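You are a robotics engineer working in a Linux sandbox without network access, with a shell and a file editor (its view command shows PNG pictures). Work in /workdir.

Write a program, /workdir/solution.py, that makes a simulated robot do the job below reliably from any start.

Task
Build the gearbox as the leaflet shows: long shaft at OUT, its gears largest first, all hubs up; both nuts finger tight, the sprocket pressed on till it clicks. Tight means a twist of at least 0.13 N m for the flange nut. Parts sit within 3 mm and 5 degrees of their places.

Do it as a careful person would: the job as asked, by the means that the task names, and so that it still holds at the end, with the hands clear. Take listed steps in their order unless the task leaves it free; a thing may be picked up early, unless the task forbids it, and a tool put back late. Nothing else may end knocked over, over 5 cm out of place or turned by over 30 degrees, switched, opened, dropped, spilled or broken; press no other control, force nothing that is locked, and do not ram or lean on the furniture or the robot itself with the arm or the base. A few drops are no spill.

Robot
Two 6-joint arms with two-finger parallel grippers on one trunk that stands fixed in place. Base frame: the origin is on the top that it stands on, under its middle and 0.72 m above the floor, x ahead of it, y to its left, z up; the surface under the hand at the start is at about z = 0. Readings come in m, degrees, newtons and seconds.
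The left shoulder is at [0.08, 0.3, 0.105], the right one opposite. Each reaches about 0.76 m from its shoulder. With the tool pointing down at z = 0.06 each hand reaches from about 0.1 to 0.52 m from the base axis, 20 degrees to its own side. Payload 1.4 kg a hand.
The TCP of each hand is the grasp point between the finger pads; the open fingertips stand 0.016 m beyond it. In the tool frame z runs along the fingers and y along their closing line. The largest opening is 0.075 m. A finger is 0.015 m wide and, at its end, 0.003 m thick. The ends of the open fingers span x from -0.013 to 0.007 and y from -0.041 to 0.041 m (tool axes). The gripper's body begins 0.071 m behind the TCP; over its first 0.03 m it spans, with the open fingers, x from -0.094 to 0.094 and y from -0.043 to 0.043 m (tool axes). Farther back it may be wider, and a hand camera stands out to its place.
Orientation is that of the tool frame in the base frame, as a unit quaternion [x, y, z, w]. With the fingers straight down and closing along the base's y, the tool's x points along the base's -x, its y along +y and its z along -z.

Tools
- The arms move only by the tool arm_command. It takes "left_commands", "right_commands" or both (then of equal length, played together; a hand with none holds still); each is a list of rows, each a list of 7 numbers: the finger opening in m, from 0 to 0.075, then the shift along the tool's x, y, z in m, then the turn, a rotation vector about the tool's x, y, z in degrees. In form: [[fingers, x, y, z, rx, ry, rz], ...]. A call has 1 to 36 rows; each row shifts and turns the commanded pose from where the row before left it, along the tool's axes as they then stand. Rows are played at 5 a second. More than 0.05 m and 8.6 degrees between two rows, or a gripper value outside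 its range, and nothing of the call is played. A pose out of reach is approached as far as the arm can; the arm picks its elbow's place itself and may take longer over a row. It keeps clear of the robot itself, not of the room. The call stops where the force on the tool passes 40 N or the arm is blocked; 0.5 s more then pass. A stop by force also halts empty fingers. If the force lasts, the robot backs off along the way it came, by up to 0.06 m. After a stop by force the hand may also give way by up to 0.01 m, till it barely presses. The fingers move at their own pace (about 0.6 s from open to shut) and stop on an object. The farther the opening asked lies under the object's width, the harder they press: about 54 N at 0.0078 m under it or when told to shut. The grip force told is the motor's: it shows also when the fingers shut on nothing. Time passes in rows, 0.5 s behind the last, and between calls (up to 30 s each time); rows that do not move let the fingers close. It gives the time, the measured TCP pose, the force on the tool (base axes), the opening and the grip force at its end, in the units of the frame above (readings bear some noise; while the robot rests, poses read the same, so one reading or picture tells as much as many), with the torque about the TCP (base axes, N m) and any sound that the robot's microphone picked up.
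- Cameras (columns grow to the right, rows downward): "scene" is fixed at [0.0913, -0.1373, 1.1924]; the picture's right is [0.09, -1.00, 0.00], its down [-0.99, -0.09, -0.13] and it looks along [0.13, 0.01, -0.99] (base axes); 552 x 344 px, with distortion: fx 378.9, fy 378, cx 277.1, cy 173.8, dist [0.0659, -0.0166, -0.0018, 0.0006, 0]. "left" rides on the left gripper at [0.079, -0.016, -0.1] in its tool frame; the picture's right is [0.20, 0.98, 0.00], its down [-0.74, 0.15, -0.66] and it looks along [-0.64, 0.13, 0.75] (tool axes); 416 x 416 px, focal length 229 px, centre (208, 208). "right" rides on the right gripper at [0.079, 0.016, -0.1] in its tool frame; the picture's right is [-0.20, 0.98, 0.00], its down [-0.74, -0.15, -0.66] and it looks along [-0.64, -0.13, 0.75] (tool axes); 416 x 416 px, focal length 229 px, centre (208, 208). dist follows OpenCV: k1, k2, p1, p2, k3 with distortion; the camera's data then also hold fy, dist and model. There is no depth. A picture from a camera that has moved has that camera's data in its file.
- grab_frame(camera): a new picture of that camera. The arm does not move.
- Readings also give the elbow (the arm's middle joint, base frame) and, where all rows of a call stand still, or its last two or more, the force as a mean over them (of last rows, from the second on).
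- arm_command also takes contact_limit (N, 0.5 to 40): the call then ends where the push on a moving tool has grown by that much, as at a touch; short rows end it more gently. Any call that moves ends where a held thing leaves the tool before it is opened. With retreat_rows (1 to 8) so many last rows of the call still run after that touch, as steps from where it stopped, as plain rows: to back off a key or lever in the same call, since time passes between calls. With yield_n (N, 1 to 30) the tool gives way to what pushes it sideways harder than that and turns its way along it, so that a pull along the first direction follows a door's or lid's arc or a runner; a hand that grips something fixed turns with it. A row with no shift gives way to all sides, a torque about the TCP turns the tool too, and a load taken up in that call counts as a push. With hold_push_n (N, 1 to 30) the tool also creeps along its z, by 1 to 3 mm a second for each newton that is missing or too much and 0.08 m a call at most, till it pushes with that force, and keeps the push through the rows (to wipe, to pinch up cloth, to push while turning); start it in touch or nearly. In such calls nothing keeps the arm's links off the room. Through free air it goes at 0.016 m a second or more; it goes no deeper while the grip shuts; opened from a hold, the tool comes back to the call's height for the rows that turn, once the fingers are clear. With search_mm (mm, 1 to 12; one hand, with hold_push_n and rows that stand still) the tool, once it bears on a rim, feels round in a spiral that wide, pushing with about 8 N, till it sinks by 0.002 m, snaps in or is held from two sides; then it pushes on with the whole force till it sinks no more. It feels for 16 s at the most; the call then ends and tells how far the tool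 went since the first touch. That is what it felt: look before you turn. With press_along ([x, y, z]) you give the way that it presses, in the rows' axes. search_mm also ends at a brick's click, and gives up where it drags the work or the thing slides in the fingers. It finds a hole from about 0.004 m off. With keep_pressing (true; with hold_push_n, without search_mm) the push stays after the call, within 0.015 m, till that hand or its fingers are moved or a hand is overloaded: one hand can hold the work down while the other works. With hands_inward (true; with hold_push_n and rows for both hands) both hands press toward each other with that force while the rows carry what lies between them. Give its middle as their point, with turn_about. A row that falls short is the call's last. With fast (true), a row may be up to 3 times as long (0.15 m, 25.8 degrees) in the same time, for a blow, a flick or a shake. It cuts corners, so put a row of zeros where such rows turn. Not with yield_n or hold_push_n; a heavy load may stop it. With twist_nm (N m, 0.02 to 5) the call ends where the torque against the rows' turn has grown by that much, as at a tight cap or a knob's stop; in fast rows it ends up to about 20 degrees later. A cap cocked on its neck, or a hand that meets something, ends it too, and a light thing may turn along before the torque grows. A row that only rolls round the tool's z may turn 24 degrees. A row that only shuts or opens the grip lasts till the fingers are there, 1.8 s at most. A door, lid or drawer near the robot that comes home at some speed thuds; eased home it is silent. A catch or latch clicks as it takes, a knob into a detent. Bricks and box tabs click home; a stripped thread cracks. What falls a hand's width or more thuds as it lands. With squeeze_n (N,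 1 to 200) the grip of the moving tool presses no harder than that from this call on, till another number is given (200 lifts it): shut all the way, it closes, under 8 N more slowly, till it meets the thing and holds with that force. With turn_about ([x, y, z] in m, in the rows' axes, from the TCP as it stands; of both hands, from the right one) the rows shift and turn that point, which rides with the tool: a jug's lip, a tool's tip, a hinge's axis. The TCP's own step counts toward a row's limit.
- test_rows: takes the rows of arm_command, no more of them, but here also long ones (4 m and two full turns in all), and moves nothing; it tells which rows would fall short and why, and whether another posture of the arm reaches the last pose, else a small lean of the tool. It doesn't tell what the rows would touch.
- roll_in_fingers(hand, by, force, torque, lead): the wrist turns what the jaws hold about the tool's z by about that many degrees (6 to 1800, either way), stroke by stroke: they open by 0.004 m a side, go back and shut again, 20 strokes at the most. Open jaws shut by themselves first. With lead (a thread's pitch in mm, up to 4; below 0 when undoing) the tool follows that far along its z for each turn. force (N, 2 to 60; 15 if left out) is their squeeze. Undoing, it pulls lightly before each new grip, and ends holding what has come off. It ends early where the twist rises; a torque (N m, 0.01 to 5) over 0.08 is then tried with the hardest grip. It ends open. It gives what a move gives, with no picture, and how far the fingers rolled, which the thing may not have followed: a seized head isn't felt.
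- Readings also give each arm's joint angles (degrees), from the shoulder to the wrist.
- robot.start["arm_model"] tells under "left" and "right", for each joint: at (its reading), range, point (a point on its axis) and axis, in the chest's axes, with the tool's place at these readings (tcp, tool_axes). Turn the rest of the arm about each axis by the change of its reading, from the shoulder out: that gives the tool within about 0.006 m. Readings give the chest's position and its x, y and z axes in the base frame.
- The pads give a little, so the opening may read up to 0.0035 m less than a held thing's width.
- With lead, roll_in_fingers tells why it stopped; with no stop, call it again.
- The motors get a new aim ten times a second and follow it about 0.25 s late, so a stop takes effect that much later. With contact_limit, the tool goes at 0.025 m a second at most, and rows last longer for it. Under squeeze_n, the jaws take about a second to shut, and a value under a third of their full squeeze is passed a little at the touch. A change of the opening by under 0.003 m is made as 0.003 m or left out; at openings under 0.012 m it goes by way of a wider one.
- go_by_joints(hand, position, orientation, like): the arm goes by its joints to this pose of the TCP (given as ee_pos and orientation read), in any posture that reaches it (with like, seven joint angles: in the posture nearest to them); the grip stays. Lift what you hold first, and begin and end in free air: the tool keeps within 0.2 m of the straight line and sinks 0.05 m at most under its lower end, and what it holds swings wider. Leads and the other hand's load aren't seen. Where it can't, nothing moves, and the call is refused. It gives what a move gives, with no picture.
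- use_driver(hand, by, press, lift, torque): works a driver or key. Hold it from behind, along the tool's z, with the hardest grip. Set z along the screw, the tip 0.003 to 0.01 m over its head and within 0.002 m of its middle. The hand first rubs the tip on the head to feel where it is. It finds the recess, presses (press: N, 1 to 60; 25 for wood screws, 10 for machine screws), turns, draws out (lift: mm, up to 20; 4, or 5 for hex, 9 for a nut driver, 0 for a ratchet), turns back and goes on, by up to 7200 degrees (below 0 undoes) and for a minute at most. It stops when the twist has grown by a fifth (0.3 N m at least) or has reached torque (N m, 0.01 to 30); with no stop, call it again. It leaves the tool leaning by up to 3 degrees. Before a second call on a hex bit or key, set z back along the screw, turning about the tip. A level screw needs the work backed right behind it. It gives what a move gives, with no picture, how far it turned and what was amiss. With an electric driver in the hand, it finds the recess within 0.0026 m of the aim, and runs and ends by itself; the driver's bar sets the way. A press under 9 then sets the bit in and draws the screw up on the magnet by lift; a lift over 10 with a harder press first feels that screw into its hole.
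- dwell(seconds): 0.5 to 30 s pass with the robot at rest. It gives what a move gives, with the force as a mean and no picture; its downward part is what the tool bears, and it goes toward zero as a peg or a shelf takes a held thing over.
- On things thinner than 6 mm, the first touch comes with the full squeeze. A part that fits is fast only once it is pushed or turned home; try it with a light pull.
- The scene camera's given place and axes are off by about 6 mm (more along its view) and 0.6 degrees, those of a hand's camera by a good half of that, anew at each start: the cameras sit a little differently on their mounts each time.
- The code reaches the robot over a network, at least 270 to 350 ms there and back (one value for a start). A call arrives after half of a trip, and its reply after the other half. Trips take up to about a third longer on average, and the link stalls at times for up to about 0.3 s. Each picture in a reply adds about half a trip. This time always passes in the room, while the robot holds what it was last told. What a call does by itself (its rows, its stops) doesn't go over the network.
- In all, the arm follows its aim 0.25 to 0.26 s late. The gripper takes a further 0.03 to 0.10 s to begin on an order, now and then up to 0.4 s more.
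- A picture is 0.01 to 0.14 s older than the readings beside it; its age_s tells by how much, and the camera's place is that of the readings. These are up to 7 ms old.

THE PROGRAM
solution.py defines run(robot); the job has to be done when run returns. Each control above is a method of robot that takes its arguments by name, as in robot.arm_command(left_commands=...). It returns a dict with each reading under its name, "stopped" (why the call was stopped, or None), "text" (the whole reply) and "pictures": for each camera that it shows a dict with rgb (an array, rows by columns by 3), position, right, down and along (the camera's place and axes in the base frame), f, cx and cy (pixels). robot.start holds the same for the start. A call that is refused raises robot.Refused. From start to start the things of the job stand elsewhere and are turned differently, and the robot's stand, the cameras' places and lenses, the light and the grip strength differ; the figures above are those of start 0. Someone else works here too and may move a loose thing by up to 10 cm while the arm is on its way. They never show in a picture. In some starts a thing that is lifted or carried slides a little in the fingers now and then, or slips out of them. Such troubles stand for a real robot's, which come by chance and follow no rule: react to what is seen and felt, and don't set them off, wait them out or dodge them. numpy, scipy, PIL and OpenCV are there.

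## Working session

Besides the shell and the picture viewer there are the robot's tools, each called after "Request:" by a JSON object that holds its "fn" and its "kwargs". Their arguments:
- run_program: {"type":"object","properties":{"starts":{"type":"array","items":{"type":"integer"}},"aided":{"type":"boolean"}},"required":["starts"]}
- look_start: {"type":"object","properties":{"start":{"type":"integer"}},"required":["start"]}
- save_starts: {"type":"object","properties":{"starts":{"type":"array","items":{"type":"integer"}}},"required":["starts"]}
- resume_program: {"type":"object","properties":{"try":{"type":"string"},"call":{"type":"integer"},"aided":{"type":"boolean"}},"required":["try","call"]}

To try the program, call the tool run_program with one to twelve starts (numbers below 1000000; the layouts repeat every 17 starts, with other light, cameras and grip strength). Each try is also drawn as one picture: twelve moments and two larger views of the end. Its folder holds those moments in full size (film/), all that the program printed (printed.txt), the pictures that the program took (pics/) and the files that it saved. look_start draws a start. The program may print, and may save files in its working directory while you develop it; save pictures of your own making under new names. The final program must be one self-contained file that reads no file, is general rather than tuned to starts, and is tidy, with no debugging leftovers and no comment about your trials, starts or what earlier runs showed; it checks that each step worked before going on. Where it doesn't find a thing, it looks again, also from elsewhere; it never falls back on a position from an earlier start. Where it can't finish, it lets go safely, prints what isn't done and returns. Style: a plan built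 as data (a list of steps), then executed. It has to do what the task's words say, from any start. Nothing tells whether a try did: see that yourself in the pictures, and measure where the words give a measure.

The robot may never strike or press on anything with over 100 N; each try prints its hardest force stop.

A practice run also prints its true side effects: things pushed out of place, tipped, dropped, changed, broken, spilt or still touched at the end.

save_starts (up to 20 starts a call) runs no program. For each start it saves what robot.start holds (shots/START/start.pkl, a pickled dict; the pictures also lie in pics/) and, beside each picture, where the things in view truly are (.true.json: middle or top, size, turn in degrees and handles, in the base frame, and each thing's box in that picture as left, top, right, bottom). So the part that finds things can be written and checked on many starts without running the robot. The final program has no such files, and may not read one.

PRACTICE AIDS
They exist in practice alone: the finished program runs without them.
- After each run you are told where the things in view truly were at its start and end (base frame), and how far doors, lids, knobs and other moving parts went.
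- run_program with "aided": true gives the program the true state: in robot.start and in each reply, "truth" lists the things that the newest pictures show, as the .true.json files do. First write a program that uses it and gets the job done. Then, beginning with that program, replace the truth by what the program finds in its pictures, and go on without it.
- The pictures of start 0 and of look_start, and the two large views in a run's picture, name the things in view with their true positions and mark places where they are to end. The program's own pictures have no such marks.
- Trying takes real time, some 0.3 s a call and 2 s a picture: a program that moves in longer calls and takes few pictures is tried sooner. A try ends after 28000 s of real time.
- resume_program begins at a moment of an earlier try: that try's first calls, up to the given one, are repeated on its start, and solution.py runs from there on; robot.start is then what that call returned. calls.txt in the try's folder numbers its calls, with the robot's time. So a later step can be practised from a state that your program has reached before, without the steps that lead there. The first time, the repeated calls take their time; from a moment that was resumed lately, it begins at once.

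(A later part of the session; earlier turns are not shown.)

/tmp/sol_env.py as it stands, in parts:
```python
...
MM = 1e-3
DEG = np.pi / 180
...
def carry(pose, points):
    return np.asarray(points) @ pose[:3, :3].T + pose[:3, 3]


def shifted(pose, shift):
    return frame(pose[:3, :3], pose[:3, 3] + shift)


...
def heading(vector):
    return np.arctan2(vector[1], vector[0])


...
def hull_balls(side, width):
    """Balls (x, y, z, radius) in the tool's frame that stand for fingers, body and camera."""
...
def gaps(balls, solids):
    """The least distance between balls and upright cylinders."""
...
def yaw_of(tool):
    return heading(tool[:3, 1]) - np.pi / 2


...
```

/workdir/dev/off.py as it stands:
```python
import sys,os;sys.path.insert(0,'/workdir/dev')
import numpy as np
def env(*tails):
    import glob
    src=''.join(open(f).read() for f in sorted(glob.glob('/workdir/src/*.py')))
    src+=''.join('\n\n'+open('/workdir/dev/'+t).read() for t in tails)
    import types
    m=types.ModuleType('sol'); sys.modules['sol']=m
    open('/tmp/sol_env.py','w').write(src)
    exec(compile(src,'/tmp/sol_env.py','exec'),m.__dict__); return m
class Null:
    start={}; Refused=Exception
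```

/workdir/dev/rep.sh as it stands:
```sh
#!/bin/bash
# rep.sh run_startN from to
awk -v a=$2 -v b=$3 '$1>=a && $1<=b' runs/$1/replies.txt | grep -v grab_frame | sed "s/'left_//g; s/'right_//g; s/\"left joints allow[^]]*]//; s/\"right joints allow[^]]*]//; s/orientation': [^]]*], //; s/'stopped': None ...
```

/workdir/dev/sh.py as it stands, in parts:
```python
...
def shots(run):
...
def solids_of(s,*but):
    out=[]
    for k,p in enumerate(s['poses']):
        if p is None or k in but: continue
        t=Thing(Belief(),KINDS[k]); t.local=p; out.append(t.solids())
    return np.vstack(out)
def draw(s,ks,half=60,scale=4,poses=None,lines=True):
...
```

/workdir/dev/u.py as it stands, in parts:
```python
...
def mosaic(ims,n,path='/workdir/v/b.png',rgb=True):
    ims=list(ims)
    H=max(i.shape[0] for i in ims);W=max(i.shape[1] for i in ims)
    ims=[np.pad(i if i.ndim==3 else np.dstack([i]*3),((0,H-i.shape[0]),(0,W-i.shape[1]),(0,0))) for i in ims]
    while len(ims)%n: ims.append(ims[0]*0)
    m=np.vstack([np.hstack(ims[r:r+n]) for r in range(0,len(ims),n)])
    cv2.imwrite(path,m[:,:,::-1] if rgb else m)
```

View /workdir/v/b.png

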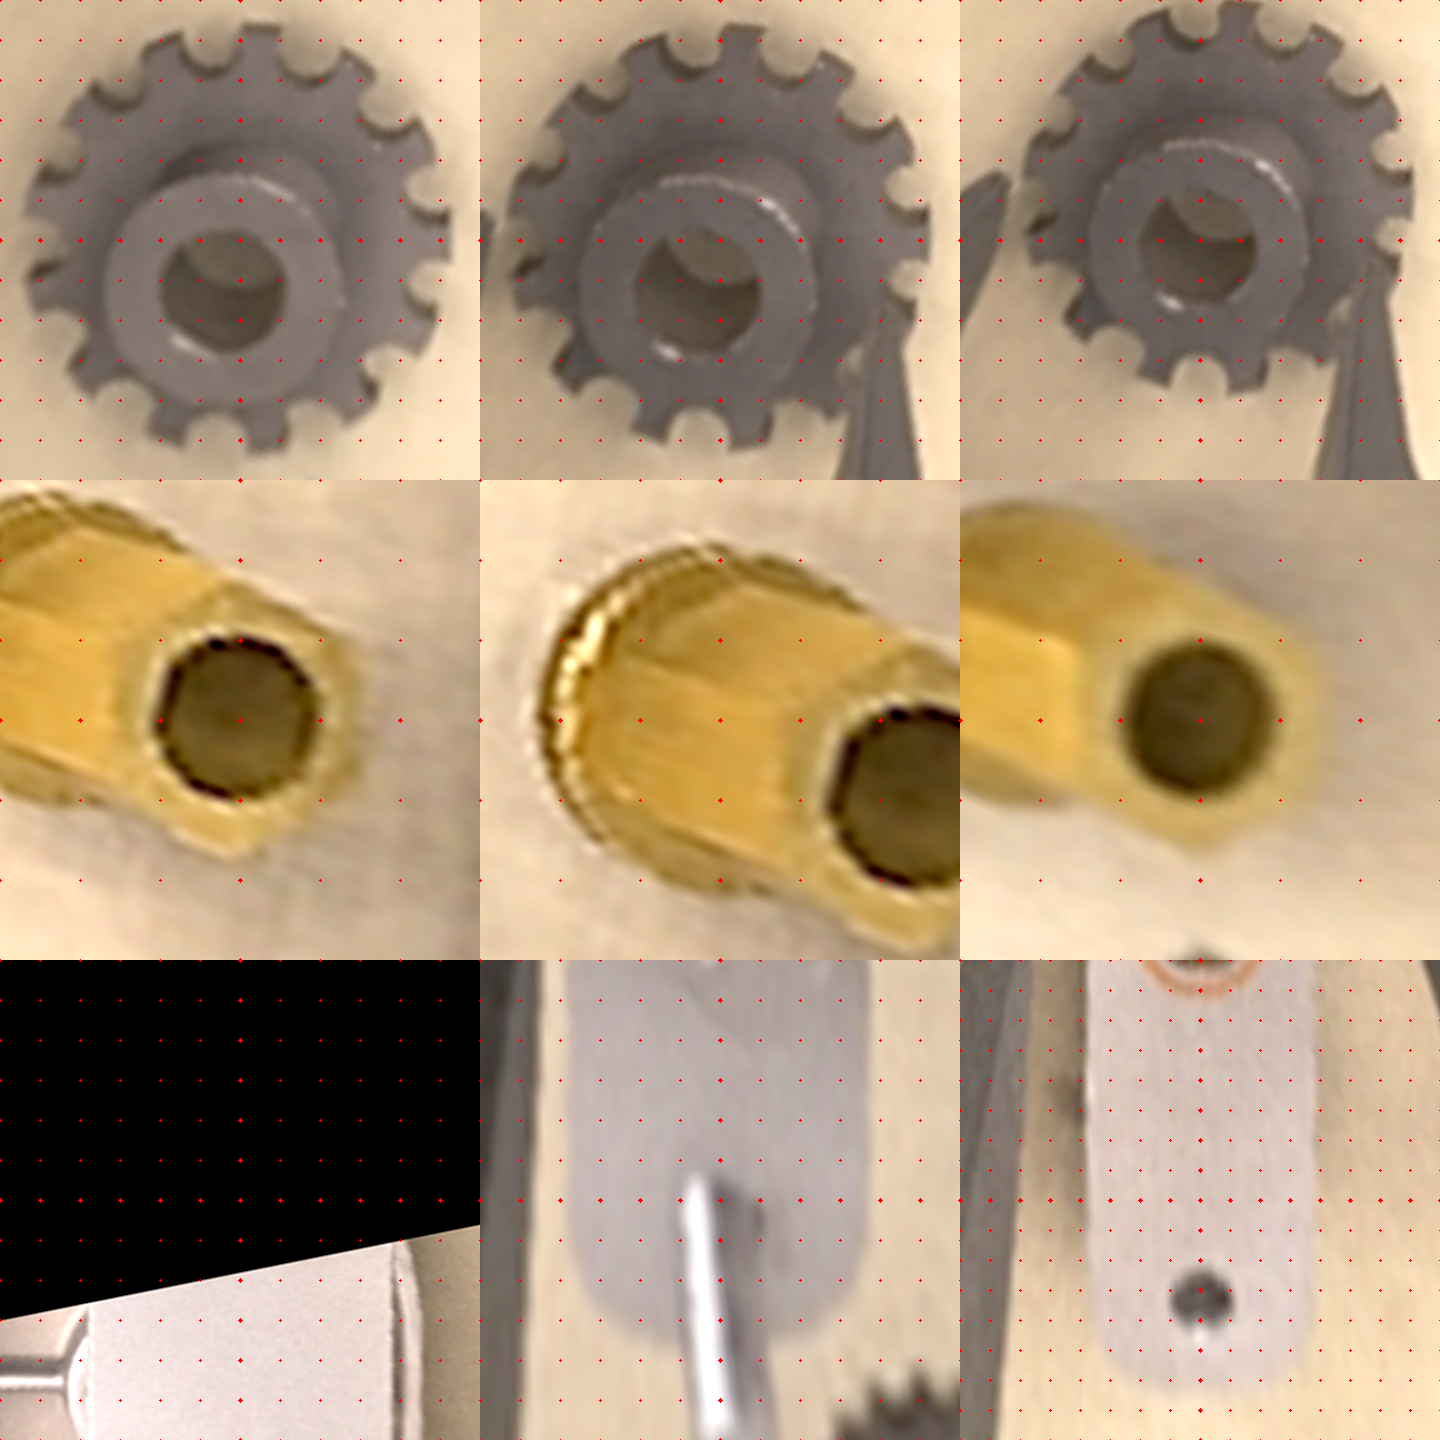

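```bash
cd /workdir/dev; cat dims.py; python sh.py 3 208 1.1 015_start25:41:9:5:0 015_start25:43:9:5:0 015_start4:42:10:5:0  015_start4:39:5:0 015_start4:62:6:5:3:0 015_start11:45:10:5:0
```

```text
"""joint fit of camera poses, thing poses and per-edge-group (outward, height) corrections"""
import sys;sys.path.insert(0,'dev')
from u import *
import core
from core import *
import scipy.sparse as sp, scipy.sparse.linalg as spl
REG={};CUR=['']
def tag(rows,key):
    i=REG.setdefault((CUR[0],)+key,len(REG)+1);rows=rows.copy();rows[:,12]+=i*1e-9;return rows
_c,_l=core.circle,core.line
def c2(middle,radius,contrast,eye=None,facing=(-1,1)): return tag(_c(middle,radius,contrast,eye,facing),('circle',round(float(middle[2]),1),radius,facing if eye is not None else ''))
def l2(a,b,o,c,spacing=3.0):
    a=np.array(a,float);b=np.array(b,float)
    v=abs(a[2]-b[2])>.1
    return tag(_l(a,b,o,c,spacing),('line',round(float(a[2]),1),round(float(b[2]),1),'' if v or CUR[0] in('housing','nut') else round(abs(float(a@np.array(o))),1)))
core.circle,core.line=c2,l2
def fit(frames,things,fixed=('housing',),its=6,camsig=(.5,2),show=True,byname=False):
    """frames: (view, list of (thing index, pose or None), ...) ; things: list of [kind,pose,sigmas]"""
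    nF,nT=len(frames),len(things);NG=200
    N=6*nF+6*nT+2*NG;x=np.zeros(N)
    cam0=[v.pose.copy() for v,_ in frames];th0=[t[1].copy() for t in things]
    for it in range(its):
        reach=[3,2.5,2,1.5,1.5,1.5,1.5,1.5][it];R=[];C=[];V=[];r=[];n=0;stat={}
        G=x[6*nF+6*nT:].reshape(-1,2)
        poses=[twisted(th0[j],x[6*nF+6*j:6*nF+6*j+6]) for j in range(nT)]
        for i,(v,idx) in enumerate(frames):
            v.pose=twisted(cam0[i],x[6*i:6*i+6])
            sols={}
            for j in idx:
                s=np.array(SHAPES[things[j][0]].solids)*MM;m=carry(poses[j],np.c_[s[:,:2],s[:,3:].mean(1)]);h=(s[:,4]-s[:,3])/2;sols[j]=np.c_[m[:,:2],s[:,2],m[:,2]-h,m[:,2]+h]
            for j in idx:
                k=things[j][0];CUR[0]=k if byname or 'gear' not in k else 'gear';sh=SHAPES[k];keep={}
                def edges(eye):
                    rows=sh.edges(eye).copy();g=np.round((rows[:,12]-np.round(rows[:,12],4))*1e9).astype(int)
                    rows[:,:3]+=rows[:,6:9]*G[g,:1]+Z*G[g,1:]
                    return np.c_[rows,rows[:,6:9],g]
                o=Outline(v,Shape(edges,sh.solids),poses[j],np.vstack([s for a,s in sols.items() if a!=j]+[np.zeros((0,5))]))
                px,nr,der,con=o.lay(np.zeros(6))
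                if len(px)<12: continue
                g=con[:,-1].astype(int);out=con[:,4:7]@poses[j][:3,:3].T
                off,clear=o.measure(px,nr,con[:,:4],reach)
                if (clear>.3).mean()<.3: continue
                sl=np.einsum('ni,nij->nj',nr,der);w=np.sqrt(clear/(1+(off/(reach/3))**2))/.6
                J=np.c_[-sl@lever(poses[j][:3,3]-v.pose[:3,3]),sl,(sl[:,3:]*out).sum(1),sl[:,5]]*w[:,None]
                col=np.c_[np.tile(np.r_[6*i:6*i+6,6*nF+6*j:6*nF+6*j+6],(len(px),1)),6*nF+6*nT+2*g,6*nF+6*nT+2*g+1]
                R.append(np.repeat(n+np.arange(len(px)),14));C.append(col.ravel());V.append(J.ravel());r.append(off*w);n+=len(px)
                for a in np.unique(g): stat.setdefault(a,[]).append(np.c_[off,clear][g==a])
        J=sp.csr_matrix((np.concatenate(V),(np.concatenate(R),np.concatenate(C))),shape=(n,N));r=np.concatenate(r)
        gs=np.full((NG,2),1.0*MM)
        for key,a in REG.items():
            if key[0] in fixed: gs[a]=.02*MM
            if key[1]=='circle' and (key[0],key[2]) in(('gear',19),('bearing',11),('bridge',12)): gs[a,1]=.03*MM
        pw=1/np.maximum(np.r_[np.tile(np.repeat([camsig[0]*DEG,camsig[1]*MM],3),nF),np.concatenate([t[2] for t in things]),gs.ravel()],1e-6)**2
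        x+=spl.spsolve((J.T@J+sp.diags(pw)).tocsc(),J.T@r-pw*x)
    G=x[6*nF+6*nT:].reshape(-1,2)
    if show:
        for key,a in sorted(REG.items(),key=str):
            if a in stat:
                s=np.vstack(stat[a]);ok=s[:,1]>0
                print(key,'out %+.2f up %+.2f'%tuple(G[a]/MM),'n',len(s),'clear %.2f'%s[:,1].mean(),'mad %.2f'%np.median(abs(s[ok,0])) if ok.any() else '')
    return [v.pose for v,_ in frames],poses
if __name__=='__main__':
    ims,poses,T=pickle.load(open('dev/t3.pkl','rb'))
    fs=sorted(glob.glob('runs/005_start8/pics/*left.png'));frames=[]
    H=Hand(Belief(),start(8),'left');mount=twisted(H.mount,np.array([2.882,5.9762,0.5448,2.3995,-3.8158,-1.6381])*1e-3)
    for f,p in zip(fs,poses):
        v=View(loadpic(f));v.pose=p;v.hide_gripper(p@inverse(mount),0 if 0<int(f[-12:-9])<75 else .075);frames.append((v,range(len(T))))
    things=[[k,upright([*p[:2,3],.006 if 'shaft' in k else 0],heading(p[:3,0])),sigmas_of(.001,3 if SHAPES[k].period else 0,3,.001)] for k,p in T]
    cams,P=fit(frames,things,camsig=(.5,3))
    for t,p in zip(things,P): print(t[0],(p[:3,3]*1e3).round(1))
    pickle.dump((fs,cams,[(t[0],p) for t,p in zip(things,P)]),open('dev/d005.pkl','wb'))
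```

View /workdir/v/b.png

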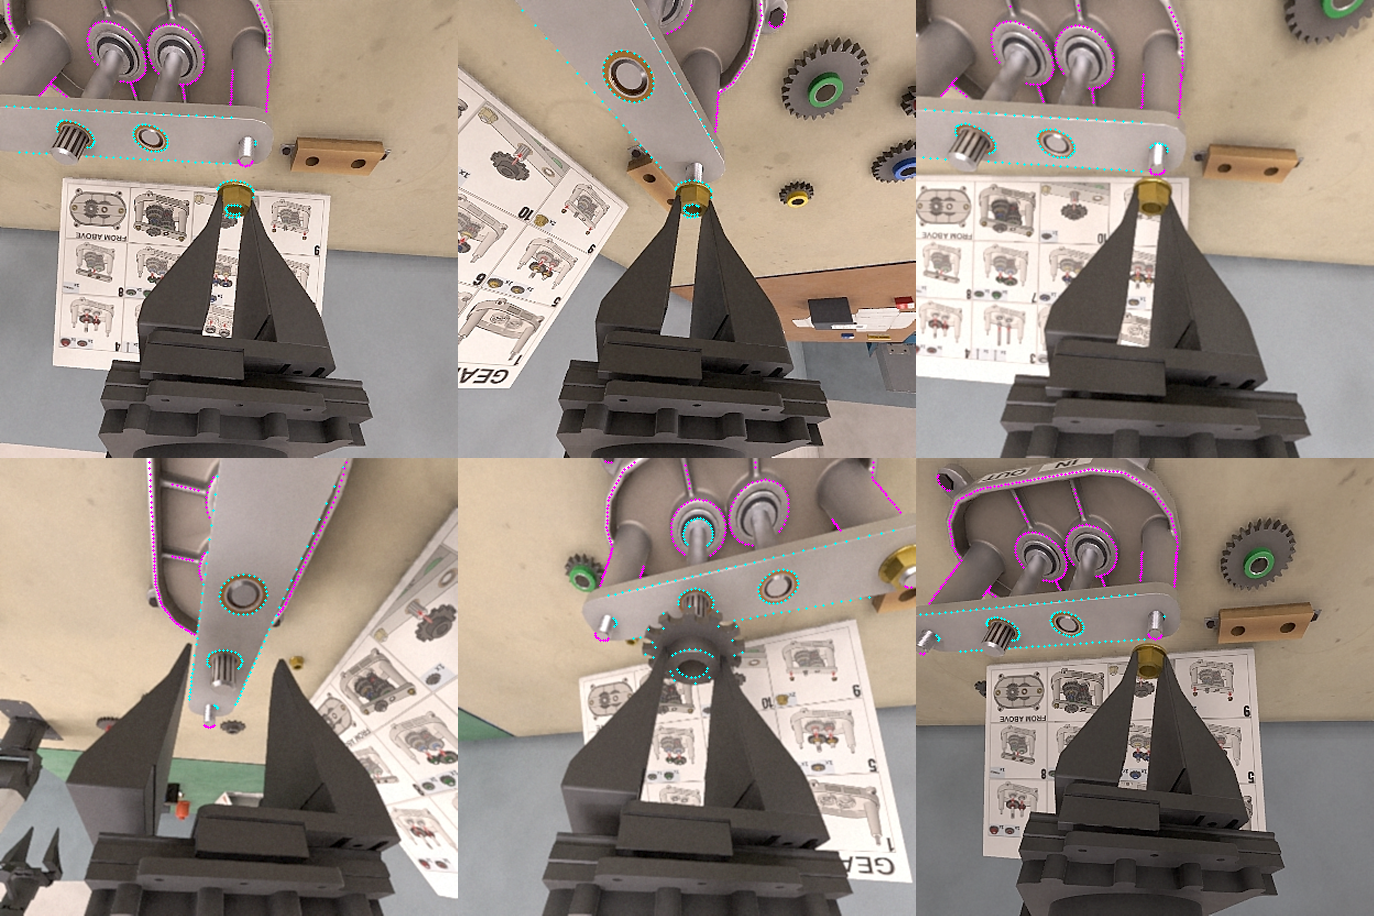

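```bash
cd /workdir/dev; cat > t9.py <<'E'
from sh import *
np.set_printoptions(precision=1,suppress=True)
for run,i,k in (('015_start15',55,9),('015_start11',37,9),('015_start11',42,9)):
    s=shots(run)[i-1]
    k=s['seen'][1][0]
    P=s['poses'][k]; T=s['tool']
    print(run,'nut',P[:3,3]*1e3,heading(P[:3,0])/DEG,'tool yaw',yaw_of(T)/DEG,'tilt',np.arccos(-T[2,2])/DEG,T[:3,3]*1e3,'told',s['told'][:3,3]*1e3,s['seen'])
    for dz in (0,-8,-12,-16):
        b=hull_balls('left',.031); b=np.c_[carry(shifted(T,dz*MM*Z),b[:,:3]),b[:,3]]
        print('  ',dz,gaps(b,solids_of(s,k))*1e3,b[:,2].min()*1e3)
u.mosaic([draw(shots('015_start15')[54],[9,17,0],110,2.5),draw(shots('015_start11')[36],[9],40,6.8),draw(shots('015_start11')[41],[9],40,6.8),draw(shots('015_start11')[39],[9],40,6.8)],2)
E
python t9.py; cd ..; dev/rep.sh 015_start11 140 143; dev/rep.sh 015_start11 164 165
```

```text
015_start15 nut [448.2  -0.4   0.2] 64.16651616394263 tool yaw 34.80687675000641 tilt 15.654191183014712 [447.6  -2.3  36.5] told [446.4  -6.3  34.8] [(0, True), (9, True), (3, None), (4, None), (5, None), (6, None), (7, None), (8, None), (10, None), (12, None), (14, None), (15, None), (17, False)]
   0 14.62552323937416 20.139579568629557
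   -8 9.331000037491322 12.139579568629557
   -12 8.294220082461834 8.139579568629557
   -16 6.194555200636387 4.139579568629557
015_start11 nut [ 402.1 -313.8   -0.1] -2.401341089308113 tool yaw 26.64492550196438 tilt 0.1320535343537885 [ 403.  -316.3   35.4] told [ 405.1 -314.5   33.7] [(0, None), (9, True), (12, None), (15, True), (17, None)]
   0 28.971895575523376 20.39444097176874
   -8 25.07193759083748 12.39444097176874
   -12 23.522090166807175 8.39444097176874
   -16 21.89636416733265 4.39444097176874
015_start11 nut [222.8  79.    0. ] 43.22697356697833 tool yaw -46.14140222984177 tilt 14.739252631573375 [220.8  80.9  36.5] told [217.1  80.7  37.3] [(0, True), (9, True), (3, None), (4, False), (5, None), (7, True), (8, True), (10, None), (11, None), (14, None), (16, None), (17, True), (18, None)]
   0 26.81955322623253 20.13950726560412
   -8 26.34228579699993 12.13950726560412
   -12 26.34228579699993 8.13950726560412
   -16 26.34228579699993 4.139507265604119
140 {commands: 3} {t: 260.6, ee_pos: [0.407, -0.311, 0.0171], force: [1.0, -0.4, 1.0], torque: [0.04, 0.06, -0.03], width: 0.0312, grasp_force: 0.1,  }
141 {commands: 2} {t: 261.9, ee_pos: [0.4054, -0.3109, 0.0162], force: [2.1, -0.6, 1.7], torque: [0.02, 0.0, -0.02], width: 0.0312, grasp_force: 0.1,  }
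142 {commands: 2} {t: 263.1, ee_pos: [0.4048, -0.3116, 0.0165], force: [-0.9, -0.4, 0.3], torque: [-0.01, -0.01, 0.0], width: 0.0312, grasp_force: 0.1,  }
143 {commands: 3} {t: 264.9, ee_pos: [0.405, -0.3113, 0.0166], force: [1.1, -0.4, 0.5],  torque: [0.01, 0.01, -0.06], width: 0.0198, grasp_force: 49.5,  }
164 {commands: 3} {t: 319.2, ee_pos: [0.2178, 0.0808, 0.0203], force: [-0.7, 0.0, 0.1], torque: [0.04, -0.01, -0.01], width: 0.0312, grasp_force: 0.1,  }
165 {commands: 3} {t: 321.3, ee_pos: [0.217, 0.0812, 0.0192], force: [-1.2, 1.0, -0.1],  torque: [0.04, -0.05, 0.01], width: 0.0182, grasp_force: 49.6,  }
```

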